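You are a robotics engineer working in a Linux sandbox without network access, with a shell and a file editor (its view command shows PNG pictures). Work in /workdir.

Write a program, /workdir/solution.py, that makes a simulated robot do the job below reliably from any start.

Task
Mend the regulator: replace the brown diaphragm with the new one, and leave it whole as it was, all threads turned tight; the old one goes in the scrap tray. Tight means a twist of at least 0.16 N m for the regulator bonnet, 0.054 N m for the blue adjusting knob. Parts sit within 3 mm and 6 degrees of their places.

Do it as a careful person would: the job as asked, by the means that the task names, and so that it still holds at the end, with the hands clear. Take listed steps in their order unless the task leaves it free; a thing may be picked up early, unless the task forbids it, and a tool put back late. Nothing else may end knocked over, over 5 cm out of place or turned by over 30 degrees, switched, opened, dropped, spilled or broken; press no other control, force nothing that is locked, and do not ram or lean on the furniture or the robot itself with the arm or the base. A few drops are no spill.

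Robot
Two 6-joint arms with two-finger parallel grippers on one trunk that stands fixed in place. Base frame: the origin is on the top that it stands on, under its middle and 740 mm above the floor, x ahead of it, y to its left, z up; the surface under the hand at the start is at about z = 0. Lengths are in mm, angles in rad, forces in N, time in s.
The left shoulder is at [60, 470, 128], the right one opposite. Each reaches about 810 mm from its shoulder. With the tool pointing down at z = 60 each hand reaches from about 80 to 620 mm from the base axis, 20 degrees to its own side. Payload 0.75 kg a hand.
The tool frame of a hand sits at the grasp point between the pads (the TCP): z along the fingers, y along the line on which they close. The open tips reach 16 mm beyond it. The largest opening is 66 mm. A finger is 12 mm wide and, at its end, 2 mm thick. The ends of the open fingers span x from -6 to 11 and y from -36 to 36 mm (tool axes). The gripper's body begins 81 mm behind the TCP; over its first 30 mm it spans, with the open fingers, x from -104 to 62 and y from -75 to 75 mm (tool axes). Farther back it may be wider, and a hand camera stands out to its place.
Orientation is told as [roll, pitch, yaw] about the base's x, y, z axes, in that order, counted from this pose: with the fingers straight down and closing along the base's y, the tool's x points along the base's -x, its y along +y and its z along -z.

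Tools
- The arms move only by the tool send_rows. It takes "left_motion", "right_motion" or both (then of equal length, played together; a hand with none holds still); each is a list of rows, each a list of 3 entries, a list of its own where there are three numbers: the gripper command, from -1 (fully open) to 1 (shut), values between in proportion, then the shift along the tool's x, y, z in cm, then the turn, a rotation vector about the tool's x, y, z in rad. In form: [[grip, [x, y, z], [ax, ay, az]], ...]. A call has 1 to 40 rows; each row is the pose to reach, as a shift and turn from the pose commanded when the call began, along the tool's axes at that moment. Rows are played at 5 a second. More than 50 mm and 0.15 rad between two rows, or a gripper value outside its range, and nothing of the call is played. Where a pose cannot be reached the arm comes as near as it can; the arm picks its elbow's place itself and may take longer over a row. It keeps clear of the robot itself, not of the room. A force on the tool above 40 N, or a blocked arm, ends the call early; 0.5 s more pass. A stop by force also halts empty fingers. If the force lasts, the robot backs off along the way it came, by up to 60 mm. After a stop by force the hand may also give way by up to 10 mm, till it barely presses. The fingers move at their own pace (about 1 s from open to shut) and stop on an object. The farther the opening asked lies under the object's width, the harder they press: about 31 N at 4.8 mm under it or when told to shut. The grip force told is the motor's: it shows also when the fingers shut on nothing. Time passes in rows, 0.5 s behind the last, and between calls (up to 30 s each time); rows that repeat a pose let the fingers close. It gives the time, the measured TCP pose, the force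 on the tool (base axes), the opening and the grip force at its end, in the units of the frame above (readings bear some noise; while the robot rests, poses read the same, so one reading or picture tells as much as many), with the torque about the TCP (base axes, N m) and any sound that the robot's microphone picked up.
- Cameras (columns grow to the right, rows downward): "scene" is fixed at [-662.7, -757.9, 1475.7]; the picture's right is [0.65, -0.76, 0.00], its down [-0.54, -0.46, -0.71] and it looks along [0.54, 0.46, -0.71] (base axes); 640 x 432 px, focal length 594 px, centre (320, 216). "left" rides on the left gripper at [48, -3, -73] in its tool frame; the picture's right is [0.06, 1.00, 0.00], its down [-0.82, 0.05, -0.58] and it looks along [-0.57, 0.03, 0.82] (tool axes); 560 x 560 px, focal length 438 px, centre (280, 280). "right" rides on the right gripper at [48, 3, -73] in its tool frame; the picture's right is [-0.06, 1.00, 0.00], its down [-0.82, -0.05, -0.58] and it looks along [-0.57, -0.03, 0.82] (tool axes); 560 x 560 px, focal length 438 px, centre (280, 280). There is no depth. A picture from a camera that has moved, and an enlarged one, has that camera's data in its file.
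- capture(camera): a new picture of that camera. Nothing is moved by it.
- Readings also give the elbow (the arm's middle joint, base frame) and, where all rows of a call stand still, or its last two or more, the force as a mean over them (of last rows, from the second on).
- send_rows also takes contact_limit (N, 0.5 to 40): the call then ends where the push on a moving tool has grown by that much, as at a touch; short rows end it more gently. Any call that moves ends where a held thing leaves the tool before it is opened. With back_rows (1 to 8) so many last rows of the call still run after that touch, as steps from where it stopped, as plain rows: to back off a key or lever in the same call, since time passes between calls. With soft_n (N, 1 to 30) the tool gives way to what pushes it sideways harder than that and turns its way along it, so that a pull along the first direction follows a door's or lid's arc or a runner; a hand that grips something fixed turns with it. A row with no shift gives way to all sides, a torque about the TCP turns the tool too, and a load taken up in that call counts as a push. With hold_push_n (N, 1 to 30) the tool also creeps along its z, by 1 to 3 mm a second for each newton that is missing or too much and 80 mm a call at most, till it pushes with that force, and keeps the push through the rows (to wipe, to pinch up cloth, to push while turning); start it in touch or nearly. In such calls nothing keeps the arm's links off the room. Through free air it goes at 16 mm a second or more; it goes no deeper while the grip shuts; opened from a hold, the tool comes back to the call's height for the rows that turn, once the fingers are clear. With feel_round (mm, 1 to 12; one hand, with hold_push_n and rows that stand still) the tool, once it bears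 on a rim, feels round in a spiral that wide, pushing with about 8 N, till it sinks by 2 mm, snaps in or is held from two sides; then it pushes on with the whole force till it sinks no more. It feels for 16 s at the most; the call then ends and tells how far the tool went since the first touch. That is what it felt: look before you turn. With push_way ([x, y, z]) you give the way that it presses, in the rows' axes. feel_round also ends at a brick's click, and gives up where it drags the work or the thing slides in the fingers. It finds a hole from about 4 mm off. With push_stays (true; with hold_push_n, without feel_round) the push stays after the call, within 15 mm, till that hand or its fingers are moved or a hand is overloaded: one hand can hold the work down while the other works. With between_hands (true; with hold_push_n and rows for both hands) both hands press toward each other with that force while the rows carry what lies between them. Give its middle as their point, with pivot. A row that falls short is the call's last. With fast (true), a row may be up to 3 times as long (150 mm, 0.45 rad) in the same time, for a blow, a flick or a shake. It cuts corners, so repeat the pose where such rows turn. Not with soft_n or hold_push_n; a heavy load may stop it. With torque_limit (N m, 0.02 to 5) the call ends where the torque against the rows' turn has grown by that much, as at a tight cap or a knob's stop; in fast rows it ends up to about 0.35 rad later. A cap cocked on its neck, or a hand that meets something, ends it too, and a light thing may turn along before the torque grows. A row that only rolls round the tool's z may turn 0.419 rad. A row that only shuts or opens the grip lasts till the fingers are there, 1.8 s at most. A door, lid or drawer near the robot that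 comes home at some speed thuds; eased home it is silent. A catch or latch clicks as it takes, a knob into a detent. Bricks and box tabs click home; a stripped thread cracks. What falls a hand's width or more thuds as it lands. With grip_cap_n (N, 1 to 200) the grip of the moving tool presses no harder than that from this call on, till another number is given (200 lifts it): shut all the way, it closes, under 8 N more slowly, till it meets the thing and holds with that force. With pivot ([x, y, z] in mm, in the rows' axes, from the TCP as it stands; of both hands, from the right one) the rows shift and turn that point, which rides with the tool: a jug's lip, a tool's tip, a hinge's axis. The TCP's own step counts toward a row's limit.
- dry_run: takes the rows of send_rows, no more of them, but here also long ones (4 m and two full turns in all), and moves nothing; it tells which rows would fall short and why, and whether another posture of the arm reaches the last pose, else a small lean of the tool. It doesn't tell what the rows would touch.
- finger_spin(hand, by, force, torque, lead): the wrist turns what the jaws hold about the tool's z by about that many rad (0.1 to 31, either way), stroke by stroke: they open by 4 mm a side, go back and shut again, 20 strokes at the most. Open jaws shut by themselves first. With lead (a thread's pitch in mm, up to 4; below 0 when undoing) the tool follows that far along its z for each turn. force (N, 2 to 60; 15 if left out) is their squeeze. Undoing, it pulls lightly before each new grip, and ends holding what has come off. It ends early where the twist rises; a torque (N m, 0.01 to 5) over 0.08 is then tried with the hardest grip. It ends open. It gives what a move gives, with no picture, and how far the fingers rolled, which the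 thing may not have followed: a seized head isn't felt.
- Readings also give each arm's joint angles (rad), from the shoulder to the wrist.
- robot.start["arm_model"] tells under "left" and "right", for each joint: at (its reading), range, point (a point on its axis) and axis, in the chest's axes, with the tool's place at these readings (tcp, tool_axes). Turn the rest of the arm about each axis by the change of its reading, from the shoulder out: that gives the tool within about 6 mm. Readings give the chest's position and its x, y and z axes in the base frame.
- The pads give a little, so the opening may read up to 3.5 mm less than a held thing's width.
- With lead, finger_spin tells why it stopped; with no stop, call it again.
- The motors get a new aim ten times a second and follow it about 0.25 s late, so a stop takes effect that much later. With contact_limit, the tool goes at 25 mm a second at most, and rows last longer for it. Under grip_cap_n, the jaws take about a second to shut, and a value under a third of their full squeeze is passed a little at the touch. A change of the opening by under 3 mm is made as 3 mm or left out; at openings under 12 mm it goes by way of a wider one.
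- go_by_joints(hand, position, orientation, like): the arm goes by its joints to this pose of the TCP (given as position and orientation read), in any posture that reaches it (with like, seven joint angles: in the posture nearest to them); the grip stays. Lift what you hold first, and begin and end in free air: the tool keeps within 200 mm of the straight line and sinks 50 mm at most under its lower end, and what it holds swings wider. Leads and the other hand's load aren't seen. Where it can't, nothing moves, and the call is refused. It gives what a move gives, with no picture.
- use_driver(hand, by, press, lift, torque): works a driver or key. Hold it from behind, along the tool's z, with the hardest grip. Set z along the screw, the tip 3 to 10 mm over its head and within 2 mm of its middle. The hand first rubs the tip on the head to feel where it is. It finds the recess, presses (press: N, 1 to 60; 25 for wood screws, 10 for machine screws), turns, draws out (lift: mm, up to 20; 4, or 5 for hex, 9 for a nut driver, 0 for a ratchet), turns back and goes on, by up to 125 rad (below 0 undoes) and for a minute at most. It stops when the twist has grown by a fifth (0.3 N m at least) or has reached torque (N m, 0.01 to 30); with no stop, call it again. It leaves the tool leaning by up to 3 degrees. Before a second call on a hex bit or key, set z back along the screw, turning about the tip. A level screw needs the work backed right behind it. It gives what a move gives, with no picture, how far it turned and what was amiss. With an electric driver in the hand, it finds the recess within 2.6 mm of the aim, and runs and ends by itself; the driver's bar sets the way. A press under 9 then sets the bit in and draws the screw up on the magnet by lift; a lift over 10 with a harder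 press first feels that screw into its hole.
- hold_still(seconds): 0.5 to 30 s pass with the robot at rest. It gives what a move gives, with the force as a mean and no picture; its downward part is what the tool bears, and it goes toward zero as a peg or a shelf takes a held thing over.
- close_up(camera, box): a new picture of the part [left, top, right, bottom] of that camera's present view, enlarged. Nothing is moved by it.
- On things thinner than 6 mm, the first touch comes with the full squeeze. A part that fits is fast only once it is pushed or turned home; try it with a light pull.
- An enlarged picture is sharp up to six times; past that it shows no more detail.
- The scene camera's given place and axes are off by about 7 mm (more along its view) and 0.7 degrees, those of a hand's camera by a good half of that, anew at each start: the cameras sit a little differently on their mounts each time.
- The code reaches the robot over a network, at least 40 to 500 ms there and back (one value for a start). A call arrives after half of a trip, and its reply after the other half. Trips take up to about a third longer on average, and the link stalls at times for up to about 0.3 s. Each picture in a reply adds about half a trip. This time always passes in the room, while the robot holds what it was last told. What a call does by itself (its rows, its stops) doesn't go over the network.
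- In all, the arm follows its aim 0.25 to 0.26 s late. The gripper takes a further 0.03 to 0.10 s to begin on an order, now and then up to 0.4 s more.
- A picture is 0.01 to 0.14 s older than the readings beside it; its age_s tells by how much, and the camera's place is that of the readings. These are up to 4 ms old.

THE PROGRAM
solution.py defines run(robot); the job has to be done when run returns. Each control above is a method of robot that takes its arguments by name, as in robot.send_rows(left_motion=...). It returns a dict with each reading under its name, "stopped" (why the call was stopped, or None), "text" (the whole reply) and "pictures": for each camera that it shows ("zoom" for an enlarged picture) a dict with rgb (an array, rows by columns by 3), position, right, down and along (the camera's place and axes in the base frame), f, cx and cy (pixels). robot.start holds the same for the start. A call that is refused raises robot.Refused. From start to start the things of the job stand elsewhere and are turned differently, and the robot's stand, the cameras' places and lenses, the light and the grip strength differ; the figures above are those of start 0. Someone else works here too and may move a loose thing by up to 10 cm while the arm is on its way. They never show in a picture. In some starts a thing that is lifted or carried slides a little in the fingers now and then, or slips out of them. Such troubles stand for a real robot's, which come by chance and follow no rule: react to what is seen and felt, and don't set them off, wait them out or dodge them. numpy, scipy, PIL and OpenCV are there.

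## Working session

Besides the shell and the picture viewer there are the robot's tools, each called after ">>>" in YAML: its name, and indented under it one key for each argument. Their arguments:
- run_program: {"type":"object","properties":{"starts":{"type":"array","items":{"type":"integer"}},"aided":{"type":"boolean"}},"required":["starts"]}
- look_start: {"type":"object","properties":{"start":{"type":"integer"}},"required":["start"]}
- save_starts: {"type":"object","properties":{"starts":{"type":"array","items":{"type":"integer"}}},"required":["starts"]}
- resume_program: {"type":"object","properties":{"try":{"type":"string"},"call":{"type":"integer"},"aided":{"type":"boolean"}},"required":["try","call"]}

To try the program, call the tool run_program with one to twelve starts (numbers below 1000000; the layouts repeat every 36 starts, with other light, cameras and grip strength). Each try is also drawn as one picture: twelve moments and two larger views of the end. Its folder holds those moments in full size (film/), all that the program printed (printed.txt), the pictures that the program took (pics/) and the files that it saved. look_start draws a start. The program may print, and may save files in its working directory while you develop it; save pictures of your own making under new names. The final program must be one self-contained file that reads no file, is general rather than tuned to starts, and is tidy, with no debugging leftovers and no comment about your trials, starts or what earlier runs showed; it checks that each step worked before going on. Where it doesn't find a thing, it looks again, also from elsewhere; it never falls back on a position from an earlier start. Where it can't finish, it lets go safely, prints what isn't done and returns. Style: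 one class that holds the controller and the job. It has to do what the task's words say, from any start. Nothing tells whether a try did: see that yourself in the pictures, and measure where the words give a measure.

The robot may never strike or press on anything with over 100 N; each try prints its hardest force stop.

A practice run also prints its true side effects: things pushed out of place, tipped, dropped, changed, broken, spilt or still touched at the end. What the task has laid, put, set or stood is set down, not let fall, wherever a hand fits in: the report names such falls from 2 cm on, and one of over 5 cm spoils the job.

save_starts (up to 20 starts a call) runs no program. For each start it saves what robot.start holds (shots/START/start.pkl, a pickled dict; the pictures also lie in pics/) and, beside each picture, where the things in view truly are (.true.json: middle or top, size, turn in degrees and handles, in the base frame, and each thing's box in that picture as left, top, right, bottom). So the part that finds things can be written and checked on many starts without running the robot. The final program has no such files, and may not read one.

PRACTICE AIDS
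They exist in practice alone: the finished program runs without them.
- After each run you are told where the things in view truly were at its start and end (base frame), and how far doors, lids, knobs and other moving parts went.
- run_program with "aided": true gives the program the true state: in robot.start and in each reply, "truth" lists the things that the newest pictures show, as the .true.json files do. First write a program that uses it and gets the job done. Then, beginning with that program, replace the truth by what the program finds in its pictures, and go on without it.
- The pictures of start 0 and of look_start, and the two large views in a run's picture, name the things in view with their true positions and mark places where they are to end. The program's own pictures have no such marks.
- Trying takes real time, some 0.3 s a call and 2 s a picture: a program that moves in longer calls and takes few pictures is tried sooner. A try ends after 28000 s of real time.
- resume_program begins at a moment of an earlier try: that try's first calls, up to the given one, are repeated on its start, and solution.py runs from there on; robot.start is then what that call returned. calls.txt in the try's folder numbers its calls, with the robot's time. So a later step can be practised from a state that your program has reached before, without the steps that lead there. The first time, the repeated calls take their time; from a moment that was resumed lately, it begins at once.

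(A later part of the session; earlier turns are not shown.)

```bash
cd /workdir && sed -n 520,1040p main.py
```

```text
    def settle(self, goal, across, along, point=PADS, tries=10):
        """Bring a point of the tool to where the goal has it, within these tolerances.

        Every joint that moves adds some scatter, so each step uses as few as will do.
        """
        def worst(error):
            return max(norm(error[:2]), abs(error[2]), norm(error[3:5]), abs(error[5]))

        weights = 1 / np.array([across, across, along, 0.03, 0.03, 0.08])
        stuck, distances = np.zeros(6), [0.0]
        for remaining in range(tries, -1, -1):
            tool, jacobian = self.chain(self.joints + self.offsets)
            jacobian[:3] += np.cross(jacobian[3:].T, tool[:3, :3] @ point).T
            jacobian *= weights[:, None]
            error = difference(goal @ pose(point), tool @ pose(point)) * weights
            if worst(error) < 1:
                return True
            distances.append(norm(error[:3] / weights[:3]))
            borne = self.reply['left_wrist_force'][2] > 15
            if borne or not remaining or distances[-1] > 25 or min(distances[-3:]) > 3:
                return False
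            options = []
            for chosen in list(itertools.product((False, True), repeat=6))[1:]:
                chosen, change = np.array(chosen), np.zeros(6)
                change[chosen] = np.linalg.lstsq(jacobian[:, chosen], error, rcond=None)[0]
                left = jacobian @ change - error
                scatter = (jacobian ** 2).sum(0) @ (SCATTER ** 2 * chosen + (0.05 * change) ** 2)
                if worst(left) < 0.85:
                    options.append((2 * left @ left + scatter + 0.05 * chosen.sum(), change))
            change, before = min(options, key=lambda option: option[0])[1], self.joints
            boost = np.where(stuck * change > 0, 0.6 * stuck * SCATTER, 0)
            if not self.nudge(before + change + boost, change != 0, 0.3):
                return False
            idle = (self.joints - before) * np.sign(change) < 0.4 * abs(change)
            stuck = idle * (np.sign(change) + stuck * (stuck * change > 0))

    def swing(self, rise, joints, point):
        """The turn of the shoulder alone that lifts a point of the tool by this much."""
        tool, jacobian = self.chain(joints)
        lever = jacobian[:3, 1] + np.cross(jacobian[3:, 1], tool[:3, :3] @ point)
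        return np.eye(6)[1] * rise / lever[2]

    def creep(self, height, point):
        """Lower a point of the tool by the shoulder alone; False if something bears it up."""
        start, stalls = self.joints, 0
        for _ in range(10):
            before = apply(self.tool, point)[2]
            if before < height + 0.4:
                return True
            depth = min(3.0, before - height + 0.3)
            change = self.swing(-depth - 1.5 * stalls, self.joints + self.offsets, point)
            target = np.where(change, self.joints + change, start)
            moved = self.nudge(target, change != 0, pace=0.005)
            stalls = stalls + 1 if before - apply(self.tool, point)[2] < 0.25 * depth else 0
            if not moved or stalls > 2:
                break
        return False

    def roll(self, angle, pace=0.4, advance=0.0, **options):
        """Roll the tool about its axis, clockwise from above, and advance along it."""
        shares = np.linspace(0, 1, int(np.ceil(abs(angle) / pace)) + 1)[1:]
        return self.play(np.outer(shares, [0, 0, advance, 0, 0, angle]), **options)

    def open(self, width):
        self.grip = max(-1.0, 1 - width / 33)
        self.held = self.in_hand = None
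        self.play(np.zeros((1, 6)))

    def shut(self, squeeze):
        self.grip = 1.0
        self.play(np.zeros((2, 6)), grip_cap_n=squeeze)

    def gripping(self, width):
        return abs(self.reply['left_finger_gap'] - width) < 4

    def clear_right_hand(self):
        """Send the right hand to its own side if it stands over the left hand's table."""
        for _ in range(3):
            tool = read_pose(self.reply, 'right')
            if tool[1, 3] < -350:
                return
            aside = [min(tool[0, 3], 280), -self.shoulder[1], max(tool[2, 3], SAFE_HEIGHT - 20)]
            path = apply(inv(tool), np.linspace(tool[:3, 3], aside, 25)[1:])
            rows = [[-1, (point / 10).tolist(), [0, 0, 0]] for point in path]
            self.note(self.robot.send_rows(right_motion=rows))

    # ------------------------------------------------------------ keeping clear

    def obstacles(self, ignore=()):
        """The known things on the table as upright cylinders (x, y, radius, top)."""
        found = [(*apply(self.regulator, [x, y, 0])[:2], *size) for x, y, *size in BULK]
        if self.leaflet is not None:
            found += [(*apply(self.leaflet, [x, y, 0])[:2], *size) for x, y, *size in LEAFLET]
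        names = set(self.places) - {part.name for part in (*ignore, self.held) if part}
        for part in (NEW, OLD, SPRING, BUTTON, BONNET, TRAY):
            if part.name in names:
                x, y, z = self.places[part.name][:3, 3]
                found.append((x, y, part.radius, z + part.height))
        return np.array(found)

    @staticmethod
    def hull(gap):
        """Points on the outside of the hand, in the tool frame."""
        finger = FINGER_HULL + [0, gap / 2, 0]
        return np.r_[HULL, finger, finger * [1, -1, 1]]

    def limbs(self, tool):
        """Points along the middle of the forearm and the wrist."""
        wrist = apply(tool, WRIST)
        span = wrist - self.shoulder
        bend = np.sqrt(max(0, REACH ** 2 - span @ span)) * unit(np.cross(np.cross(span, UP), span))
        elbow = self.shoulder + (span + bend) / 2
        return np.r_[np.linspace(elbow, wrist, 8), apply(tool, [0.65 * WRIST])]

    def crowding(self, tool, gap, things):
        """A cost for the hand coming here: near known things or the robot, or over clutter."""
        points = apply(tool, np.r_[self.hull(gap), self.hull(gap) - 30 * UP])
        body = points[:len(HULL)]
        room = min(clearance(points, np.r_[things, MAST, [(*self.shoulder[:2], 90, 400)]]),
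                   clearance(self.limbs(tool), things) - LIMB_RADIUS, body[:, 2].min() - 10)
        over = self.mapped(self.clutter, body) * np.where(body[:, 2] < 60, 3, 0.5)
        return max(0, 4.5 - room / 5) ** 3 + over.sum()

    def travel(self, goal):
        """Go up, across and down to a goal, no higher than it takes to clear what is between."""
        end = self.posture(goal)
        if end is None:
            return False
        here, hull = self.tool, self.hull(self.reply['left_finger_gap'])
        if self.held:
            foot = arc(self.held.radius, -self.held.sink * UP, 0, np.pi, 8, None)[0]
            hull = np.r_[hull, apply(self.in_hand, foot)]
        things = self.obstacles()
        height = 0.0
        for position, joints in zip(self.route(goal, np.linspace(0, 1, 30)),
                                    np.linspace(self.joints + self.offsets, end, 30)):
            points = apply(pose(position * [1, 1, 0], self.chain(joints)[0][:3, :3]), hull)
            floor = np.where(beside(points, things) < 20, things[:, 3], 15).max(1)
            height = max(height, (floor + 10 + 30 * self.bumps - points[:, 2]).max())
        pace = 18.0 if self.held else 28.0
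        for corner in (here, goal):
            if corner[2, 3] < height - 3:
                over = raised(corner, height - corner[2, 3])
                if self.posture(over) is None:
                    over = self.stance(over[:3, 3], bearing(-corner[:3, 0]))
                if not self.move(over, pace):
                    return False
        return self.move(goal, 14.0 if goal[2, 3] < height - 3 else pace)

    # ------------------------------------------------------------ pictures

    def look(self):
        picture = self.robot.capture(camera='left')['pictures']['left']
        joints = self.solve(camera_pose(picture) @ inv(self.read_mount), self.joints)
        centre = np.array([picture['cx'], picture['cy']]) - 0.5
        self.view = self.develop(dict(rgb=picture['rgb'], focal=picture['f'], centre=centre,
                                      joints=joints, gap=self.reply['left_finger_gap']))
        return self.view

    def develop(self, shot):
        """The view in a shot: its camera pose and colour planes, blank where the fingers are."""
        view = Record(**shot, shot=shot)
        view.tool = self.chain(view.joints + self.offsets)[0]
        view.camera = view.tool @ self.mount
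        image = view.rgb.astype(np.float32) / self.gain
        red, green, blue = np.moveaxis(image, 2, 0) / (cv2.blur(image.mean(2), (41, 41)) + 30)
        warmth, rust = red - blue, 3 * red - 4.65 * green + 1.65 * blue
        view.planes = dict(
            any=0.7 * np.dstack([red, green, blue]), white=blue, dark=-0.6 * (red + green),
            black=-0.6 * (red + green) - 1.5 * warmth, blue=-warmth, green=2 * green - red - blue,
            brown=rust, pale=-rust, brass=2 * np.minimum(warmth, 0.3) + 0.3 * red,
            yellow=(green - blue) / (red + green + blue + 0.1))
        fingers = np.zeros(red.shape, np.uint8)
        for side in (-1, 1):
            edge = self.project(view, apply(view.tool, finger_corners(view.gap, side)))
            edge[[0, 4]] = edge[[1, 3]] + 3000 * unit(edge[[0, 4]] - edge[[1, 3]])
            cv2.fillPoly(fingers, [np.int32(edge)], 1)
        view.free = 1 - cv2.dilate(fingers, np.ones((9, 9), np.uint8))
        scale = view.focal / view.camera[2, 3]
        view.grain = grain(view.planes['any'], 0.45 * scale) * view.free[..., None]
        return view

    @staticmethod
    def project(view, points):
        local = apply(inv(view.camera), points)
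        return local[..., :2] / local[..., 2:] * view.focal + view.centre

    @staticmethod
    def flatten(view, image, corner, cell, size):
        """An image resampled on a level grid that begins at a corner; zero outside the picture."""
        lens = np.c_[view.focal * np.eye(3, 2), [*view.centre, 1]]
        grid = np.array([[cell, 0, corner[0]], [0, cell, corner[1]], [0, 0, corner[2]], [0, 0, 1]])
        return cv2.warpPerspective(image, lens @ inv(view.camera)[:3] @ grid, size,
                                   flags=cv2.INTER_LINEAR | cv2.WARP_INVERSE_MAP)

    def scan(self, view, outline, centre, half):
        """How well (0 to 1) an outline matches at best on the level of a centre, and where.

        Edges of known colour are judged by their step; where there are none, the edges'
        directions have to do.
        """
        eye = view.camera[:3, 3] - centre
        edges = outline(eye)
        signed = edges[2] != 'any'
        points, tangents, planes, _ = (column[signed | ~signed.any()][::2] for column in edges)
        corner, cell = centre - [half, half, 0], np.clip(norm(eye) / 300, 0.5, 1.5)
        flat = partial(self.flatten, view, cell=cell, size=(int(2 * half / cell) + 1,) * 2)
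        score = 0
        for point, tangent, plane in zip(points, tangents, planes):
            if plane == 'any':
                x, y = unit(np.subtract(*self.project(view, centre + [point, point + tangent])))
                score += flat(view.grain, corner + point) @ np.float32([y * y - x * x, -2 * x * y])
            else:
                inward = 2.2 * unit(np.cross(eye - point, tangent))
                inner, outer = (flat(view.planes[plane], corner + point + side * inward)
                                for side in (1, -1))
                score += np.clip((inner - outer) / 0.2, -0.5, 1) * flat(view.free, corner + point)
        row, column = np.unravel_index(score.argmax(), score.shape)
        return score.max() / len(points), corner + cell * np.array([column, row, 0])

    def candidates(self, view, outline, centre, reach):
        """Scores and likely places of an outline within reach of a centre, the best first."""
        tiles = np.arange(-round(reach / 100 - 0.01), round(reach / 100 - 0.01) + 1) * 100.0
        found = []
        for x, y in itertools.product(tiles, tiles):
            local = apply(inv(view.camera), centre + [x, y, 0])
            if norm(local[:2]) < local[2] + 60 and local[2] > 60:
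                found.append(self.scan(view, outline, centre + [x, y, 0], min(reach, 50)))
        return sorted((hit for hit in found if hit[0] > 0.3), key=lambda hit: -hit[0])

    def edges(self, view, frame, outline, reach):
        """Seek each edge point across its edge: whether found, where, and the edge's normal."""
        points, tangents, planes, _ = outline
        pixels = self.project(view, apply(frame, points))
        along = unit(self.project(view, apply(frame, points + 0.1 * tangents)) - pixels)
        normals = np.c_[-along[:, 1], along[:, 0]]
        offsets = np.arange(-reach - 1, reach + 1.01, 0.5)
        slopes = np.zeros((len(points), len(offsets) - 4))
        for plane in set(planes):
            own = planes == plane
            across = pixels[own, None] + normals[own, None] * offsets[:, None]
            lines = (np.float32(across + slide * along[own, None]) for slide in (-1, 0, 1))
            profile = sum(cv2.remap(view.planes[plane], line, None, cv2.INTER_LINEAR,
                                    borderMode=cv2.BORDER_REPLICATE) for line in lines) / 3
            steps = profile[:, :-4] - profile[:, 4:]
            slopes[own] = norm(steps, axis=2) if plane == 'any' else steps
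        best = np.clip(slopes.argmax(1), 1, slopes.shape[1] - 2)
        before, peak, after = (slopes[np.arange(len(best)), best + step] for step in (-1, 0, 1))
        fraction = np.clip((before - after) / (2 * (before - 2 * peak + after) - 1e-9), -1, 1)
        found = (peak > 0.06) & (peak >= before) & (peak >= after)
        return found, pixels + normals * (offsets[best + 2] + fraction / 2)[:, None], normals

    def fit(self, view, shape, guess, spread, reaches, pivot=np.eye(4), masked=True):
        """Refine a pose until the outline lies on the picture's edges.

        spread tells how far the guess may be off, along and about its own axes through the
        pivot. The result holds the pose and the number and share of points that met an edge.
        """
        frame, prior = guess, 1 / np.square(spread)
        for reach in reaches:
            eye = apply(inv(frame), view.camera[:3, 3])
            outline, scale = shape(eye), view.focal / norm(eye)
            pixels = self.project(view, apply(frame, outline[0]))
            seen = ((pixels > 3) & (pixels < np.array(view.free.shape[::-1]) - 4)).all(1)
            if masked:
                seen[seen] = view.free[tuple(pixels[seen].astype(int).T[::-1])]
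            if seen.sum() < 15:
                return Record(pose=guess, hits=0, share=0.0)
            outline = [column[seen] for column in outline]
            points, slack = outline[0], outline[3] * scale
            found, targets, normals = self.edges(
                view, frame, outline, max(2, round(reach * scale + slack.max())))
            for _ in range(4):
                relative = inv(view.camera) @ frame
                local = apply(relative, points)
                misses = ((self.project(view, apply(frame, points)) - targets) * normals).sum(1)
                slopes = np.c_[normals, -(normals * local[:, :2]).sum(1) / local[:, 2]]
                slopes = slopes * view.focal / local[:, 2:] @ relative[:3, :3]
                jacobian = np.c_[slopes, np.cross(points - pivot[:3, 3], slopes)]
                weights = found / (max(0.4, reach * scale / 6) ** 2 + slack ** 2 + misses ** 2) / 4
                strayed = difference(inv(guess @ pivot) @ frame @ pivot, np.eye(4))
                step = -np.linalg.solve(jacobian.T @ (jacobian * weights[:, None]) + np.diag(prior),
                                        jacobian.T @ (weights * misses) + prior * strayed)
                frame = frame @ pivot @ pose(step[:3], turn(step[3:])) @ inv(pivot)
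        good = found & (abs(misses) < max(1.0, 0.4 * scale) + 1.5 * slack)
        return Record(pose=frame, hits=good.sum(), share=good.mean())

    def chart(self, view):
        """Add this view's votes to the table's map: above 0 is bare, below 0 is cluttered."""
        shade = cv2.GaussianBlur(view.planes['dark'], (0, 0), 1.2)
        slope = np.hypot(cv2.Sobel(shade, -1, 1, 0), cv2.Sobel(shade, -1, 0, 1)) / 8
        busy = (slope > 0.035) | (abs(view.planes['blue']) > 0.25) | (view.planes['green'] > 0.2)
        marks = np.where(cv2.dilate(np.uint8(busy), np.ones((5, 5), np.uint8)), -1, 1)
        marks = np.float32(marks * cv2.erode(view.free, np.ones((15, 15), np.uint8)))
        flat = self.flatten(view, marks, MAP_CORNER, MAP_CELL, MAP_SIZE)
        local = apply(inv(view.camera), self.cells())
        update = (abs(flat) > 0.9) & (local[..., 2] > 0.8 * norm(local, axis=2) - 20)
        update &= norm(local, axis=2) < 1.5 * view.camera[2, 3]
        self.table[update] += np.where(flat[update] > 0, 1, -1.6)
        self.clutter = maximum_filter(self.table < 0, 15)

    @staticmethod
    def cells():
        columns, rows = np.meshgrid(*map(np.arange, MAP_SIZE))
        return MAP_CORNER + MAP_CELL * np.stack([columns, rows, 0 * rows], 2)

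    @staticmethod
    def mapped(chart, points):
        """A map's values at these points."""
        cells = (points[..., :2] - MAP_CORNER[:2]) / MAP_CELL
        return map_coordinates(chart, np.moveaxis(cells, -1, 0)[::-1], order=0)

    def find_leaflet(self):
        """The leaflet's foot, if any: a long straight edge of clutter behind the regulator."""
        grid = np.moveaxis(np.mgrid[50:400:2.0, -500:501:10.0, 0:1], 0, -1)[:, :, 0]
        longest = 18
        for yaw in np.arange(-0.7, 0.7, 0.015):
            points = apply(self.regulator @ upright([0, 0, 0], yaw), grid)
            marks = np.sign(self.mapped(self.table, points))
            edge = 1.0 * ((marks[:-4] > 0) & (marks[4:] < 0)) - (marks[4:] > 0)
            length = cv2.filter2D(edge, -1, np.ones((1, 43)), borderType=cv2.BORDER_CONSTANT)
            if length.max() > longest:
                longest = length.max()
                foot = points[4:].reshape(-1, 3)[length.argmax()]
                self.leaflet = upright(foot, bearing(self.regulator[:3, 0]) + yaw)

    def vantage(self, target, distance, yaw):
        """A tool pose from which the camera sees a target, clear of the fingers."""
        for tool in self.attitudes(target, yaw):
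            tool[:3, 3] -= tool[:3, :3] @ (self.mount[:3, 3] + distance * GAZE)
            tool[2, 3] = max(tool[2, 3], 0.7 * distance)
            if self.posture(tool) is not None:
                return tool
        return None

    def survey(self, near=None):
        """Views from the survey stations, beginning with those closest to a place."""
        stations = STATIONS if near is None else sorted(STATIONS, key=lambda station: norm(
            apply(upright([*station[:2], 0], station[2]), [90, 0, 0])[:2] - near[:2, 3]))
        for x, y, yaw in stations:
            self.ascend(SAFE_HEIGHT - 40)
            if self.move(self.stance([x, y, SAFE_HEIGHT], yaw)):
                yield self.look()

    def ascend(self, height):
        tool = self.tool
        if tool[2, 3] < height:
            self.move(self.stance([*tool[:2, 3], height], bearing(-tool[:3, 0])))

    @staticmethod
    def underfoot(view, height=0.0):
        """The point at this height that the camera's gaze falls on."""
        gaze = view.tool[:3, :3] @ GAZE
        return view.camera[:3, 3] + gaze * (height - view.camera[2, 3]) / gaze[2]

    # ------------------------------------------------------------ the regulator

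    def spot_regulator(self, view):
        """The regulator's pose in a view, known by its gauges, knob and plate, or None."""
        guesses = [] if self.regulator is None else [self.regulator]
        centre, reach = self.underfoot(view, GAUGES[0, 2]), 120 if guesses else 220
        faces = [place for _, place in self.candidates(view, gauge_outline, centre, reach)[:5]]
        knobs = [place for _, place in self.candidates(view, knob_outline, centre, reach)[:2]]
        for knob, face, gauge in itertools.product(knobs, faces, GAUGES):
            if abs(norm(face - knob) - norm(gauge[:2])) < 14:
                guesses.append(upright(face, bearing(face - knob) - bearing(gauge)) @ pose(-gauge))
        for first, second in itertools.permutations(faces, 2):
            if abs(norm(second - first) - norm(GAUGES[1] - GAUGES[0])) < 10:
                between = upright((first + second) / 2, bearing(second - first) - np.pi / 2)
                guesses.append(between @ pose(-GAUGES.mean(0)))
        fits = [self.fit(view, regulator_outline, guess, [15, 15, 15, 0.06, 0.06, 0.06],
                         [7, 5, 3, 2, 1]) for guess in guesses]
        fits = [fit for fit in fits if fit.share > 0.72 and fit.hits > 60]
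        return max(fits, key=lambda fit: fit.hits).pose if fits else None

    def find_regulator(self):
        for view in itertools.chain(self.survey(), self.survey()):
            middle = np.median(view.rgb[:180].reshape(-1, 3), axis=0)
            self.gain = np.float32(middle / middle.mean())
            found = self.spot_regulator(self.develop(view.shot))
            if found is not None:
                self.regulator = upright([*found[:2, 3], 0], bearing(found[:3, 0]))
                return
        raise RuntimeError('the regulator was not found')

    def calibrate(self):
        """Learn the joints' offsets and the camera's mount from views round the regulator."""
        shots, sights = [], []
        rolls = (0.6, 1.5, 2.3, 1.1, 0.0, -0.8, -1.6, -2.4, -1.9, -1.1, -0.4, 0.4)
        leans = itertools.cycle(((0, 0), (0.2, 0), (0, 0.2), (-0.2, 0), (0, -0.2)))
        for roll, lean in zip(rolls * 2, leans):
            target = apply(self.regulator, [25, 0, 40])
            rotation = turn([*lean, 0]) @ turn((roll + bearing(target - self.shoulder)) * UP) @ DOWN
            tool = pose(target - rotation @ (self.mount[:3, 3] + 290 * GAZE), rotation)
            if not self.move(raised(tool, max(0.0, 220 - tool[2, 3]))):
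                continue
            view = self.look()
            shots.append(view.shot)
            found = self.spot_regulator(view)
            if found is not None:
                sights.append((view.joints, inv(view.camera) @ found))
                self.adjust(sights, None)
            if len(sights) == len(rolls):
                break
        if len(sights) < 6:
            raise RuntimeError('the regulator could not be seen well enough')
        self.adjust(sights, self.find_fingertips(shots))
        for shot in shots:
            self.chart(self.develop(shot))

    def find_fingertips(self, shots):
        """The point between the fingertips in the camera's frame, from the shots' mean picture."""
        view = self.develop({**shots[0], 'rgb': np.mean([shot['rgb'] for shot in shots], 0)})
        fit = self.fit(view, partial(finger_outline, gap=view.gap), view.tool @ pose(TIPS),
                       [5, 5, 5, 0.005, 0.005, 0.005], [9, 6, 3, 1.5, 0.7, 0.4], masked=False)
        return apply(inv(view.camera), fit.pose[:3, 3]) if fit.share > 0.7 else None

    def adjust(self, sights, fingertips):
        """Fit offsets, mount and the regulator's place to all sightings."""
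        def unpack(x):
            mount = pose(self.read_mount[:3, 3] + x[6:9], turn(x[9:12]) @ self.read_mount[:3, :3])
            return x[:6], mount, upright(x[12:15], x[15])

        def misses(x):
            offsets, mount, regulator = unpack(x)
            terms = [difference(self.chain(joints + offsets)[0] @ mount @ seen, regulator)
                     / [0.5, 0.5, 0.5, 0.003, 0.003, 0.003] for joints, seen in sights]
            if fingertips is not None:
                terms.append((apply(mount, fingertips) - TIPS) / 0.3)
            expected = np.repeat([0.012, 0.05, 4, 0.006], 3)
            return np.r_[np.concatenate(terms), x[:12] / expected, x[14]]

        best = np.r_[self.offsets, difference(self.mount, self.read_mount),
                     self.regulator[:3, 3], bearing(self.regulator[:3, 0])]
        scale = np.r_[np.repeat([0.01, 0.01, 1, 0.01, 1], 3), 0.01]
        for loss in ('soft_l1', 'cauchy'):
            best = least_squares(misses, best, x_scale=scale, loss=loss, f_scale=2, max_nfev=20).x
        self.offsets, self.mount, self.regulator = unpack(best)

    def site(self, view):
        """The regulator's pose as this close view shows it, free of the arm's own small errors."""
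        fit = self.fit(view, regulator_outline, self.regulator, [1.5, 1.5, 1, 0.002, 0.002, 0.006],
                       [3, 1.5, 0.8, 0.6])
        return fit.pose if fit.hits > 20 and fit.share > 0.6 else self.regulator

    def mounted(self, place):
        return apart(place, self.regulator) < 20 and place[2, 3] > 40

    def seated(self, part, place):
        """Whether a pose, taken from the last view, is the part's own in the regulator."""
        place = inv(self.site(self.view)) @ place
        level = -2.5 < place[2, 3] - part.seat < part.proud and tilt(place) < 0.06
        return level and norm(place[:2, 3]) < 2

    def binned(self, place):
        return apart(place, self.places[TRAY.name]) < 40 and place[2, 3] < 20

    # ------------------------------------------------------------ finding parts

    def detect(self, view, part, near, reach):
        """A part's pose in a view, within reach of a place, or None."""
        if part is TRAY:
            return self.detect_tray(view, near[:3, 3], reach)
        if self.mounted(near):
            seat = raised(self.site(view), part.seat)
            fit = self.fit(view, part.core, seat, [1, 1, 1, 0.05, 0.05, 0.001], CLOSING_IN[1:])
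            if fit.share > 0.55 and fit.hits > 35:
                level = upright([*fit.pose[:2, 3], seat[2, 3]])
                return level if self.seated(part, fit.pose) else fit.pose
        best, best_score = None, 0.0
        for guess in self.guesses(view, part, near, reach):
            shape = part.core if self.mounted(guess) else self.unhidden(part.outline, guess)
            fit = self.fit(view, shape, guess, [4, 4, 2.5, 0.08, 0.08, 0.001], CLOSING_IN,
                           pose(part.height / 2 * UP))
            score = (fit.share - oddity(part, fit.pose)) * (fit.share > 0.55 and fit.hits > 35)
            if score > best_score and not self.mistaken(view, part, fit.pose):
                best, best_score = fit.pose, score
            if best_score > 0.72:
                break
        return best

    def guesses(self, view, part, near, reach):
        """Poses that a part may have: as last known, else standing or fallen over nearby."""
        if reach < 100:
            yield near
        floors = [near[:3, 3] * [1, 1, 0]]
        if self.mounted(near):
            floors.append(apply(self.regulator, part.seat * UP))
        outward = bearing(near[:3, 3] - self.shoulder)
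        rests = [np.eye(4)] + [leaning(foot_height(part, lean) * UP, 0, lean, outward + way)
                               for lean, ways in part.rests for way in ways]
        found = [(score, pose(place, rest[:3, :3])) for floor in floors for rest in rests
                 for score, place in self.candidates(
                     view, partial(turned, part.outline, rest[:3, :3]), floor + rest[:3, 3], reach)
                 if tilt(rest) < FALLEN or self.mapped(self.table, place[None]) > 0]
        for _, guess in sorted(found, key=lambda hit: -hit[0])[:20]:
            yield guess

    def unhidden(self, outline, place):
        """The outline of a thing at a place, less what the regulator hides of it."""
        body = np.c_[apply(inv(place) @ self.regulator, BODY[:, :3]), BODY[:, 3]]
        return lambda eye: clear_of(outline(eye), eye, body)

    def mistaken(self, view, part, place):
        """Whether a loose thing's colour, or what is known to be there, shows it to be another."""
        if self.mounted(place):
            return False
        if beside(apply(place, part.height / 2 * UP), self.obstacles((part, TRAY))).min() < -5:
            return True
        radius, height, plane, low, high = part.colour
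        ring = self.project(view, apply(place, arc(radius, height * UP, 0, np.pi, 24, None)[0]))
        colour = np.median(map_coordinates(view.planes[plane], ring.T[::-1], order=1))
        return not low < colour < high

    def detect_tray(self, view, centre, reach):
        """The middle of a tray-sized patch of yellow near a centre, or None."""
        corner = np.array([centre[0] - reach - 60, centre[1] - reach - 60, TRAY.height / 2])
        flat = self.flatten(view, self.yellow(view), corner, 2.0, (int(reach + 60),) * 2)
        disc = np.float32(np.hypot(*np.mgrid[-30:31, -30:31]) < 30)
        score = cv2.filter2D(flat, -1, disc / disc.sum(), borderType=cv2.BORDER_CONSTANT)
        if score.max() < 0.35:
```

```bash
cd /workdir && sed -n 1040,1519p main.py
```

```text
        if score.max() < 0.35:
            return None
        row, column = np.unravel_index(score.argmax(), score.shape)
        return pose([corner[0] + 2 * column, corner[1] + 2 * row, 0])

    def yellow(self, view):
        """A view's pixels: 1 if yellow, -1 if not, 0 behind the fingers or the held part."""
        marks = np.float32(np.where(view.planes['yellow'] > 0.15, 1, -1) * view.free)
        if self.held:
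            rims = [arc(self.held.radius + 2, z * UP, 0, np.pi, 16, None)[0]
                    for z in (0, min(self.held.height, 40))]
            pixels = self.project(view, apply(view.tool @ self.in_hand, np.concatenate(rims)))
            cv2.fillConvexPoly(marks, cv2.convexHull(np.int32(pixels)), 0)
        return marks

    def search(self, part, shots=()):
        """Survey the table for a part; a second view from aside tells it from a picture of it."""
        last = self.places.pop(part.name, None)
        for view in itertools.chain(map(self.develop, shots), self.survey(last)):
            found = self.detect(view, part, pose(self.underfoot(view)), 220)
            if found is None:
                continue
            for yaw in bearing(found[:3, 3] - self.shoulder) + np.array([0.6, -0.6, 1.8, -1.8]):
                tool = self.vantage(found[:3, 3], 400, yaw)
                if tool is not None and apart(tool, view.tool) > 50 and self.move(tool):
                    again = self.detect(self.look(), part, found, 40)
                    if again is not None and apart(again, found) < (35 if part is TRAY else 8):
                        self.places[part.name] = again
                        return
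        raise RuntimeError(f'the {part.name} was not found')

    def relocate(self, part):
        """Look for a part that is not where it was: first round that place, then everywhere."""
        last = self.places[part.name]
        for distance in (400,) if part.radius > 25 else (230, 400):
            self.ascend(0.65 * distance)
            spot = last[:3, 3] * [1, 1, 0]
            tool = self.vantage(spot, distance, bearing(spot - self.shoulder))
            if tool is None or (distance < 400 and self.crowding(tool, 66, self.obstacles()) > 20):
                continue
            found = self.detect(self.look(), part, last, 130) if self.travel(tool) else None
            if found is not None:
                self.places[part.name] = found
                return
        self.search(part)

    def bare_spots(self, part):
        """The best bare places on the table within easy reach, each with a cost."""
        cells = self.cells()[::5, ::5].reshape(-1, 3)
        bare = distance_transform_edt(self.table > 0)[::5, ::5].ravel() * MAP_CELL
        things = self.obstacles()
        room = beside(cells, things)
        route = np.linspace(self.regulator[:3, 3], cells, 6)
        passage = beside(route, things[things[:, 3] > 160]).min((0, 2), initial=np.inf)
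        wanted = np.where(things[:, 3] > 80, 105, 50 + part.height / 2)
        reach = (cells - self.shoulder)[:, :2]
        left, right = (reach @ [np.sin(end), np.cos(end)] * np.sign(end) for end in WAIST_RANGE)
        lacks = [(10, part.radius + 25 - bare), (1.5, 85 - bare), (4, (wanted - room).max(1)),
                 (20, part.radius + 20 - room.min(1)), (20, 12 - left), (20, 30 - right),
                 (10, abs(norm(reach, axis=1) - 375) - 180), (10, 110 - passage)]
        cost = sum(weight * np.maximum(0, lack) for weight, lack in lacks)
        cost += 0.25 * norm(cells - self.regulator[:3, 3], axis=1)
        for _ in range(12):
            best = cost.argmin()
            yield cost[best] / 5, pose(cells[best])
            cost[norm(cells - cells[best], axis=1) < 35] = np.inf

    # ------------------------------------------------------------ handling parts

    def grasps(self, part, place, leans=LEANS):
        """Tool poses to take a part at a place, or to stand it there, each with a cost."""
        grip = self.in_hand if self.held else pose(PADS, DOWN)
        point = apply(place, (0 if self.held else part.pinch) * UP)
        fallen = tilt(place) if tilt(place) > FALLEN else 0.0
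        if np.sin(fallen) > 0.3:
            options = [(bearing(-side * place[:3, 2]), side * lean, 0.0)
                       for side in (1, -1) for lean in leans]
        elif self.mounted(place):
            options = [(bearing(self.regulator[:3, 0]) + roll, 0.0, abs(roll))
                       for roll in (0, -0.8, 0.8)]
        else:
            options = [(bearing(point - self.shoulder) + roll, lean,
                        2 * abs(roll) - 8 * lean * np.cos(roll) * (abs(lean) > 1))
                       for roll in np.arange(-2.7, 2.8, 0.3) for lean in leans]
        things = self.obstacles((part, TRAY) if self.binned(place) else (part,))
        visible = self.unhidden(part.outline, place)
        for yaw, lean, cost in options:
            rise = foot_height(part, lean) if self.held else 2 if fallen else 8 * np.sin(lean)
            tool = leaning(point + rise * UP, yaw, lean, yaw) @ inv(grip)
            skew = abs(abs(lean) - fallen)
            cost += 60 * skew * (1 + skew) + 15 * (skew > UPRIGHT)
            cost += 25 * sum(norm(difference(tool, tried) / [30, 30, 30, 0.7, 0.7, 0.7]) < 1
                             for tried in self.blocked)
            if not self.mounted(place):
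                eye = apply(inv(place) @ tool, self.mount[:3, 3])
                cost += 20 * (1 - len(visible(eye)[0]) / len(part.outline(eye)[0]))
            yield cost + self.crowding(tool, part.opening, things), tool

    def choose(self, part, grasps):
        """The cheapest of these tool poses that the arm reaches, and can come to and leave."""
        for _, tool in sorted(grasps, key=lambda option: option[0]):
            ends = [tool, tool @ pose(-(part.height - part.pinch + 30) * UP)]
            if self.held:
                ends.append(raised(tool, TRAY.height + 15))
            if any(self.posture(end, MARGIN + SPARE) is None for end in ends):
                continue
            if self.admits(np.linspace(self.joints, self.posture(tool) - self.offsets, 7)[1:]):
                return tool
        raise RuntimeError(f'the place for the {part.name} is out of reach')

    def pick(self, part):
        """Take hold of a part, looking at it anew on the way down; False if that fails."""
        self.open(part.opening)
        place = self.places[part.name]
        grasp = self.choose(part, self.grasps(part, place))
        above = part.height - part.pinch + 24
        if not self.travel(grasp @ pose(-above * UP)):
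            self.blocked.append(grasp)
            return False
        for back in (above, 0, 0):
            found = self.detect(self.look(), part, place, 40)
            if found is None or (back == 0 and apart(found, place) > 8):
                self.blocked.append(grasp)
                self.move(self.tool @ pose(-(above - back) * UP), 12)
                self.relocate(part)
                return False
            shift = apply(found, part.pinch * UP) - apply(place, part.pinch * UP)
            swung = norm(found[:3, 2] - place[:3, 2]) > 0.25
            place = self.places[part.name] = found
            grasp = pose(shift) @ grasp
            if swung or norm(shift) > 15:
                return False
            if back:
                self.settle(grasp @ pose(-back * UP), 2.0, 3.0)
                self.move(raised(grasp, 2), 8)
            elif self.settle(grasp, 1.1, 1.4, tries=0):
                break
            if not self.settle(grasp, 0.9, 1.2) and not self.settle(grasp, 2.0, 2.0, tries=0):
                break
        if self.settle(grasp, 2.0, 2.0, tries=0):
            self.shut(part.squeeze)
            if self.take(part, place):
                return self.lift(place[2, 3] + (18 if self.mounted(place) else 12))
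        self.blocked.append(grasp)
        self.move(grasp @ pose(-above * UP), 8)
        return False

    def take(self, part, place):
        """Begin to carry the part that the jaws have shut on; False if they have missed it."""
        if not self.gripping(part.width):
            self.open(part.opening)
            return False
        view = self.look()
        place = inv(view.tool) @ place
        axis = DOWN @ place[:3, 2]
        guess = pose(place[:3, 3] * [1, 0, 1], DOWN @ turn([0, np.arctan2(axis[0], axis[2]), 0]))
        fit = self.fit(view, part.outline, view.tool @ guess, [1.5, 0.7, 0.7, 0.015, 0.02, 0.001],
                       CLOSING_IN, pose(part.pinch * UP))
        self.held = part
        self.in_hand = self.grasped = inv(view.tool) @ fit.pose if fit.share > 0.5 else guess
        return True

    def inspect(self):
        """See whether the held part has slid or swung in the fingers; False if it is lost."""
        part = self.held
        self.places[part.name] = self.tool @ self.in_hand
        if not self.gripping(part.width):
            self.open(part.opening)
            return False
        view = self.look()
        guesses = [(-0.02, self.grasped, CLOSING_IN[2:])]
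        for lean, slide in itertools.product(0.17 * np.arange(-4, 5),
                                             range(-8, part.height - part.pinch, 4)):
            guess = pose(PADS, turn([0, lean, 0])) @ pose(slide * UP - PADS) @ self.grasped
            guesses.append((0.2 * abs(lean) + 0.003 * abs(slide), guess, CLOSING_IN))
        best, best_score = None, 0.42
        for doubt, guess, reaches in sorted(guesses, key=lambda option: option[0]):
            if best_score > 0.85 - 2 * doubt and best is not None:
                break
            fit = self.fit(view, part.outline, view.tool @ guess, [0.5, 0.7, 3, 0.015, 0.12, 0.001],
                           reaches, pose(apply(inv(guess), PADS)))
            if fit.share - doubt > best_score and fit.hits > 25:
                best, best_score = fit.pose, fit.share - doubt
        if best is None:
            self.feel_down()
            return False
        self.in_hand, self.places[part.name] = inv(view.tool) @ best, best
        return True

    def feel_down(self):
        """Lower the held part by feel till it stands on something, and let go."""
        down = inv(self.aim)[:3, :3] @ -UP * (self.tool @ self.in_hand)[2, 3]
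        self.play(np.outer(np.linspace(0, 1, 31)[1:], [*down, 0, 0, 0]), contact_limit=15)
        self.release(self.held)

    def lift(self, height):
        """Raise the held part till its foot is at this height; it is let go if it sticks."""
        rise = max(0.0, height - (self.tool @ self.in_hand)[2, 3])
        goal = raised(self.tool, rise)
        if self.posture(goal) is None:
            goal = self.tool @ pose(-rise * UP)
        self.move(goal, 8)
        if self.held and self.gripping(self.held.width) and self.tool[2, 3] < goal[2, 3] - 8:
            self.release(self.held)
        return self.held is not None

    def release(self, part):
        """Let go and draw the hand straight back; the part's pose as then seen, or None."""
        place = self.tool @ self.in_hand
        self.relax()
        self.open(part.opening)
        self.move(self.tool @ pose(-(part.height - part.pinch + 26) * UP), 8)
        found = self.detect(self.look(), part, place, 40)
        self.places[part.name] = place if found is None else found
        return found

    def carry(self, place, height):
        """Carry the held part to a height above a place; False if it does not get there."""
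        tool = place @ inv(self.in_hand)
        if self.travel(raised(tool, height + self.held.sink)):
            return self.inspect()
        self.blocked.append(tool)
        return False

    def set_down(self, part, place):
        """Lower the held part onto a place and let go; its pose as then seen, or None."""
        if not self.move(raised(place, 4) @ inv(self.in_hand), 8) or not self.inspect():
            return None
        self.creep(place[2, 3] - 0.5, self.in_hand[:3, 3])
        return self.release(part)

    def over_tray(self, spot):
        """Whether all that the last view shows round a spot is the tray's yellow."""
        corner = spot[:3, 3] - [34, 34, 0]
        flat = self.flatten(self.view, self.yellow(self.view), corner, 2.0, (35, 35))
        return (flat > 0.5).sum() > max(40, 12 * (flat < -0.5).sum())

    def park(self, part):
        """Set the held part on a bare spot, as upright as can be; True if it then stands."""
        leans = [0.0]
        if self.skew > FALLEN:
            leans += [side * lean for lean in (0.3, *dict(part.rests)) for side in (1, -1)]
        grasps = [(cost + more, tool) for cost, spot in self.bare_spots(part)
                  for more, tool in self.grasps(part, spot, leans)]
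        place = self.choose(part, grasps) @ self.in_hand
        found = self.set_down(part, place) if self.carry(place, 22) else None
        if self.held:
            self.table[norm(self.cells() - place[:3, 3], axis=2) < 10] = 0
        return found is not None and tilt(found) < 0.15

    def discard(self, part):
        """Lay the held part in the scrap tray."""
        spot = raised(self.places[TRAY.name], TRAY.floor)
        place = self.choose(part, self.grasps(part, spot)) @ self.in_hand
        if not self.carry(place, TRAY.height + 10):
            return False
        if not self.over_tray(spot):
            self.relocate(TRAY)
            return False
        found = self.set_down(part, place)
        return found is not None and apart(found, spot) < 25

    def align(self, gate, across):
        """Bring the held part just over a gate, by sight of both; True if it was there.

        It will pass the gate on a swing of the shoulder, so the goal lies on that swing.
        """
        site, foot = self.site(self.view), self.in_hand[:3, 3]
        joints = self.posture(raised(site, gate) @ inv(self.in_hand))
        if joints is None:
            raise RuntimeError('the regulator is out of reach')
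        goal = self.chain(joints + self.swing(3, joints, foot))[0]
        if self.settle(goal, 1.3 * across, 1.6, foot, tries=0):
            return True
        if self.tool[2, 3] > goal[2, 3] + 7:
            self.move(raised(goal, 3), 6)
        self.settle(goal, across, max(1.3, 2 * across), foot)
        return False

    def install(self, part):
        """Lower the held part into its place in the regulator and see that it is seated."""
        clear = part.gates[0] + 12
        if self.skew < UPRIGHT:
            if not self.carry(self.regulator, clear):
                return False
            for _ in range(7 + 3 * len(part.gates)):
                if self.skew > UPRIGHT:
                    break
                site = self.site(self.view)
                place = inv(site) @ self.places[part.name]
                if place[2, 3] < part.drop + 1.5 and tilt(place) < 0.1:
                    found = self.release(part)
                    return found is not None and self.seated(part, found)
                gate = next((gate for gate in part.gates if gate < place[2, 3] + 2), part.gates[-1])
                if self.align(gate, part.play):
                    depth = part.drop if gate == part.gates[-1] else gate - 4
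                    self.creep(site[2, 3] + depth, self.in_hand[:3, 3])
                if not self.inspect():
                    return False
            self.lift(clear)
        if self.inspect():
            self.park(part)
        return False

    def bring(self, part, deliver):
        """Pick a part up and deliver it, starting over whenever a check fails."""
        for _ in range(14):
            if self.bumps > 2:
                raise RuntimeError('the hand keeps running into something')
            if not (self.held or self.fetch(part)) or not self.inspect():
                continue
            if self.held is FALLEN_BUTTON:
                self.park(self.held)
            elif deliver(part):
                return
        raise RuntimeError(f'the {part.name} could not be put in its place')

    def fetch(self, part):
        """Take a part in the way that suits how it lies; False if that fails."""
        place = self.places[part.name]
        if part is BONNET and self.mounted(place):
            return self.unscrew_bonnet()
        return self.pick(FALLEN_BUTTON if part is BUTTON and tilt(place) > FALLEN else part)

    # ------------------------------------------------------------ threads

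    def grip_thread(self, thread, wrist):
        """Shut the jaws on the knob or the bonnet, on its axis and with the wrist at this angle."""
        self.open(BONNET.opening)
        self.roll(self.joints[5] - wrist)
        yaw = bearing(-self.tool[:3, 0])
        goal = upright(apply(self.regulator, thread.pinch * UP), yaw) @ HANGING @ pose(-PADS)
        if abs(goal[2, 3] - self.tool[2, 3]) > 8:
            self.move(goal, 10)
        self.settle(goal, 0.8, 1.5)
        self.shut(200)
        if not self.gripping(BONNET.width + 1):
            raise RuntimeError(f'the {thread.name} could not be gripped')

    def knob_height(self):
        """Rise off the knob and measure the height of its top."""
        self.open(BONNET.opening)
        self.ascend(180)
        for height, yaw in ((180, 0.0), (195, 0.7), (195, -0.7), (220, 0.0)):
            self.move(raised(self.regulator, height) @ upright([0, 0, 0], yaw) @ HANGING)
            view = self.look()
            site = self.site(view)
            fit = self.fit(view, knob_outline, raised(site, 53), [0.3, 0.3, 5, 0.002, 0.002, 0.001],
                           [5, 3, 1.5, 0.8])
            if fit.share > 0.5:
                return (inv(site) @ fit.pose)[2, 3] + BONNET.height
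        raise RuntimeError('the knob is not to be seen on the regulator')

    def unscrew(self, thread, angle):
        strokes = int(np.ceil(angle / 4.4))
        for _ in range(strokes):
            self.grip_thread(thread, 1.7 - angle / strokes)
            self.roll(-angle / strokes, 0.25, -angle / strokes * PITCH / (2 * np.pi))

    def unscrew_bonnet(self):
        """Turn the bonnet off its thread and lift it over the spring."""
        angle = 2 * np.pi * (BONNET.seat - self.places[BONNET.name][2, 3]) / PITCH + 4.4
        for _ in range(5):
            self.unscrew(BONNET_THREAD, max(angle, 2.0))
            before = self.tool
            self.move(raised(before, 7) @ upright([0, 0, 0], -0.15), 2)
            rise = self.tool[2, 3] - before[2, 3]
            if rise > 4:
                self.places[BONNET.name] = raised(self.regulator, BONNET.seat + rise)
                taken = self.take(BONNET, self.places[BONNET.name])
                return taken and self.lift(BUTTON.seat + BUTTON.height + 8)
            self.move(before, 2)
            angle = 4.0
        raise RuntimeError('the bonnet did not come off')

    def tighten(self, thread):
        """Turn in strokes till the twist rises, then in small steps; True once it is enough."""
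        for _ in range(int(thread.turns * 2 * np.pi / 3.8) + 5):
            self.grip_thread(thread, 2.2)
            if self.roll(3.8, 0.1, 3.8 * PITCH / (2 * np.pi), torque_limit=thread.brake):
                continue
            twists = [self.twist()]
            while len(twists) < 12 and np.mean(twists[-2:]) < thread.twist:
                self.roll(0.035)
                twists.append(self.twist())
            if np.mean(twists[-2:]) >= thread.least:
                self.relax()
                return True
        return False

    def twist(self):
        return self.reply['left_ft_torque'][2]

    # ------------------------------------------------------------ the job

    def prepare(self):
        """Find everything, and stand a new diaphragm closer that takes a leaning hand."""
        self.anchor()
        self.clear_right_hand()
        self.find_regulator()
        self.calibrate()
        shots = []
        for view in self.survey():
            self.chart(view)
            shots.append(view.shot)
        self.find_leaflet()
        self.search(TRAY, shots)
        self.search(NEW, shots)
        grasp = self.choose(NEW, self.grasps(NEW, self.places[NEW.name]))
        for part in (OLD, SPRING, BUTTON, BONNET):
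            self.places[part.name] = raised(self.regulator, CLOSED if part is BONNET else part.seat)
        roomy = self.crowding(grasp, NEW.opening, self.obstacles([NEW])) < 20
        if tilt(HANGING @ grasp) > UPRIGHT and roomy:
            self.bring(NEW, self.park)

    def back_off_knob(self):
        self.travel(raised(self.regulator, 185) @ HANGING)
        self.closed_height = self.knob_height()
        missing = KNOB_THREAD.turns
        for _ in range(3):
            self.unscrew(KNOB_THREAD, 2 * np.pi * missing)
            self.open_height = self.knob_height()
            missing = KNOB_THREAD.turns - (self.open_height - self.closed_height) / PITCH
            if missing < 0.8:
                return
        raise RuntimeError('the knob did not turn')

    def close_bonnet(self):
        """Screw the bonnet on; where it comes tight too high, it is taken off and set on anew."""
        for _ in range(3):
            self.bring(BONNET, self.install)
            tight = self.tighten(BONNET_THREAD)
            rise = self.knob_height() - self.open_height
            if tight and rise < 1.2:
                return
            self.places[BONNET.name] = raised(self.regulator, CLOSED + max(0.0, rise))
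        raise RuntimeError('the bonnet did not come tight')

    def close_knob(self):
        for _ in range(2):
            if self.tighten(KNOB_THREAD) and abs(self.knob_height() - self.closed_height) < 1.2:
                return
        raise RuntimeError('the knob did not come tight at its former height')

    def withdraw(self):
        """Put down whatever is still held and take the hand clear."""
        for _ in range(3):
            with suppress(RuntimeError):
                if self.held and self.inspect():
                    self.park(self.held)
        if self.held:
            self.feel_down()
        self.open(66)
        self.ascend(SAFE_HEIGHT - 40)

    def run(self):
        steps = [('find the regulator, the new diaphragm and the tray', self.prepare),
                 ('back off the knob', self.back_off_knob),
                 ('take off the bonnet', partial(self.bring, BONNET, self.park)),
                 ('take off the spring button', partial(self.bring, BUTTON, self.park)),
                 ('take out the spring', partial(self.bring, SPRING, self.park)),
                 ('scrap the brown diaphragm', partial(self.bring, OLD, self.discard)),
                 ('fit the new diaphragm', partial(self.bring, NEW, self.install)),
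                 ('put back the spring', partial(self.bring, SPRING, self.install)),
                 ('put back the spring button', partial(self.bring, BUTTON, self.install)),
                 ('put back and tighten the bonnet', self.close_bonnet),
                 ('tighten the knob', self.close_knob)]
        try:
            while steps:
                steps[0][1]()
                steps.pop(0)
            print('The regulator is mended.')
        except (RuntimeError, self.robot.Refused) as trouble:
            print(f'Stopped: {trouble}. Not done: ' + '; '.join(name for name, _ in steps) + '.')
        with suppress(self.robot.Refused):
            self.withdraw()


def run(robot):
    RegulatorRepair(robot).run()
```

```bash
cd /workdir && cat hook.py | head -120; cat dbg.sh; cat ol.sh
```

```text
# ======== development hooks (not part of the final program) ========
import pickle as _pk, time as _tm, traceback as _tb
np.set_printoptions(suppress=True, precision=2, linewidth=220)
class Logged:
    def __init__(s,robot):
        s._r=robot; s.start=robot.start; s.Refused=robot.Refused; s.log=[('start',{},s._strip(robot.start))]; s.truth={}
    def _strip(s,rep):
        o=dict(rep); o['pictures']={c:{**{k:v for k,v in p.items() if k!='rgb'},'png':cv2.imencode('.png',p['rgb'][:,:,::-1])[1]} for c,p in rep.get('pictures',{}).items()}
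        return o
    def __getattr__(s,n):
        f=getattr(s._r,n)
        def g(**kw):
            rep=f(**kw); s.log.append((n,kw,s._strip(rep)))
            x=' | '.join(l for l in rep['text'].split('\n') if not l.startswith(('t:','left_','right_','chest','left joints','right joints')))
            if n not in('capture','close_up') and 'every row is in reach' not in x and (x.strip() or rep.get('stopped')): _p('!!',rep.get('stopped'),x[:300])
            for t in rep.get('truth',[]):
                if 'centre' in t and any(k in t['name'] for k in('diaph','bonnet','knob','spring','tray','leaflet')):
                    k=(t['centre'],t.get('tilt'))
                    if s.truth.get(t['name'])!=k: s.truth[t['name']]=k;_p('   TRUE',t['name'],t['centre'],'tilt',t.get('tilt'),t.get('foot_top_z'))
            return rep
        return g
_D=Record(f=None,depth=0,robot=None)
def _p(*a):
    if _D.f: print('%4d'%(len(_D.robot.log)-1),' '*_D.depth,*a,file=_D.f,flush=True)
def _s(x):
    if isinstance(x,np.ndarray) and x.shape==(4,4): return '<%s t%.1f y%.0f>'%(x[:3,3].round(1),np.degrees(tilt(x)) if tilt(x)<2.3 else -np.degrees(np.pi-tilt(x)),np.degrees(bearing(x[:3,0]*np.sign(x[2,2]))))
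    if isinstance(x,Record):
        if hasattr(x,'name'): return x.name
        if hasattr(x,'share'): return 'fit(%s %d %.2f)'%(_s(x.pose),x.hits,x.share)
        return 'view'
    if isinstance(x,(tuple,list)): return '('+','.join(map(_s,x))+')'
    if isinstance(x,(float,np.floating)): return '%.2f'%x
    if callable(x): return getattr(x,'__name__','f')
    return 'shot' if isinstance(x,dict) else str(x)
def _wrap(name,big):
    f=getattr(RegulatorRepair,name)
    def g(self,*a,**k):
        if big: _p('>',name,*map(_s,a),'t=%s'%self.reply['t'])
        n=len(_D.robot.log);_D.depth+=1
        try: r=f(self,*a,**k)
        finally: _D.depth-=1
        x=''
        if name in('settle','move','creep'):
            if name=='settle' and len(_D.robot.log)==n and k.get('tries')==0: return r
            x='n=%d at %s'%(len(_D.robot.log)-n,_s(self.tool))
            if name!='creep' and a[0] is not None: x+=' err %s'%difference(a[0],self.tool)[:3].round(1)
            x+=' F%s'%self.reply['left_wrist_force']
        if name=='inspect' and self.held: x='in_hand %s axis %s place %s'%(self.in_hand[:3,3],np.degrees(self.in_hand[:2,2]).round(1),_s(self.places[self.held.name]))
        if name=='shut': x='gap %s force %s'%(self.reply['left_finger_gap'],self.reply['left_gripper_force'])
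        if name=='roll': x='q6 %.2f T%s F%s %s'%(self.joints[5],self.reply['left_ft_torque'],self.reply['left_wrist_force'],_s(self.tool))
        if name=='calibrate': x='offsets %s mount %s reg %s gain %s sag %s drag %s'%(np.degrees(self.offsets),difference(self.mount,self.read_mount)*[1,1,1,57,57,57],_s(self.regulator),self.gain,(self.sag*1e3).round(0),(self.drag*1e3).round(0))
        if name=='fit': _p('  fit',getattr(a[1],'__name__','part')[:6],_s(r));return r
        _p('<' if big else ' ',name,*([] if big or name in('move','settle','choose') else map(_s,a)),'->',_s(r),x)
        return r
    setattr(RegulatorRepair,name,g)
for _n in 'find_regulator calibrate search relocate pick set_down park discard install bring tighten unscrew release back_off_knob unscrew_bonnet close_bonnet close_knob withdraw'.split(): _wrap(_n,True)
for _n in 'move settle creep roll shut detect inspect spot_regulator site choose align seated knob_height over_tray fit find_fingertips anchor'.split(): _wrap(_n,False)
def run(robot,out='dbg.txt'):
    _D.robot=robot=Logged(robot);_D.f=open(out,'w');_D.job=job=RegulatorRepair(robot);t=_tm.process_time()
    try: job.run()
    except Exception: _tb.print_exc();_p(_tb.format_exc())
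    finally:
        print('calls',len(robot.log),'t',job.reply['t'],'cpu %.0f'%(_tm.process_time()-t),'MB',__import__('resource').getrusage(0).ru_maxrss//1024)
        if out=='dbg.txt': _pk.dump(robot.log,open('log.pkl','wb'))
# usage: dbg.sh run from to [fit]
d=$(ls -d /workdir/runs/$1* | tail -1); awk -v a=${2:-0} -v b=${3:-99999} '$1>=a && $1<=b' $d/dbg.txt | (if [ -z "$4" ]; then grep -v '  fit '; else cat; fi) | sed 's/  */ /g' | cut -c1-200
# outline of a run: big steps and trouble only
for r in "$@"; do d=/workdir/runs/$r; echo "== $d"; grep -E '> (bring|relocate|search|park|tighten)|< .*-> False|stopped|as far as|leant|fall short|heard|inspect -> False|left the|Error' $d/dbg.txt | sed -E 's/  */ /g; s/ t=[0-9.]+//; s/ (g|None) / /; s/diaphragm//; s/\(view.*//; s/\(the readings.*//; s/the force on the tool passed its limit/F/' | grep -v "torque\|twist" | cut -c1-70 | tr '\n' ';'; echo; done
```

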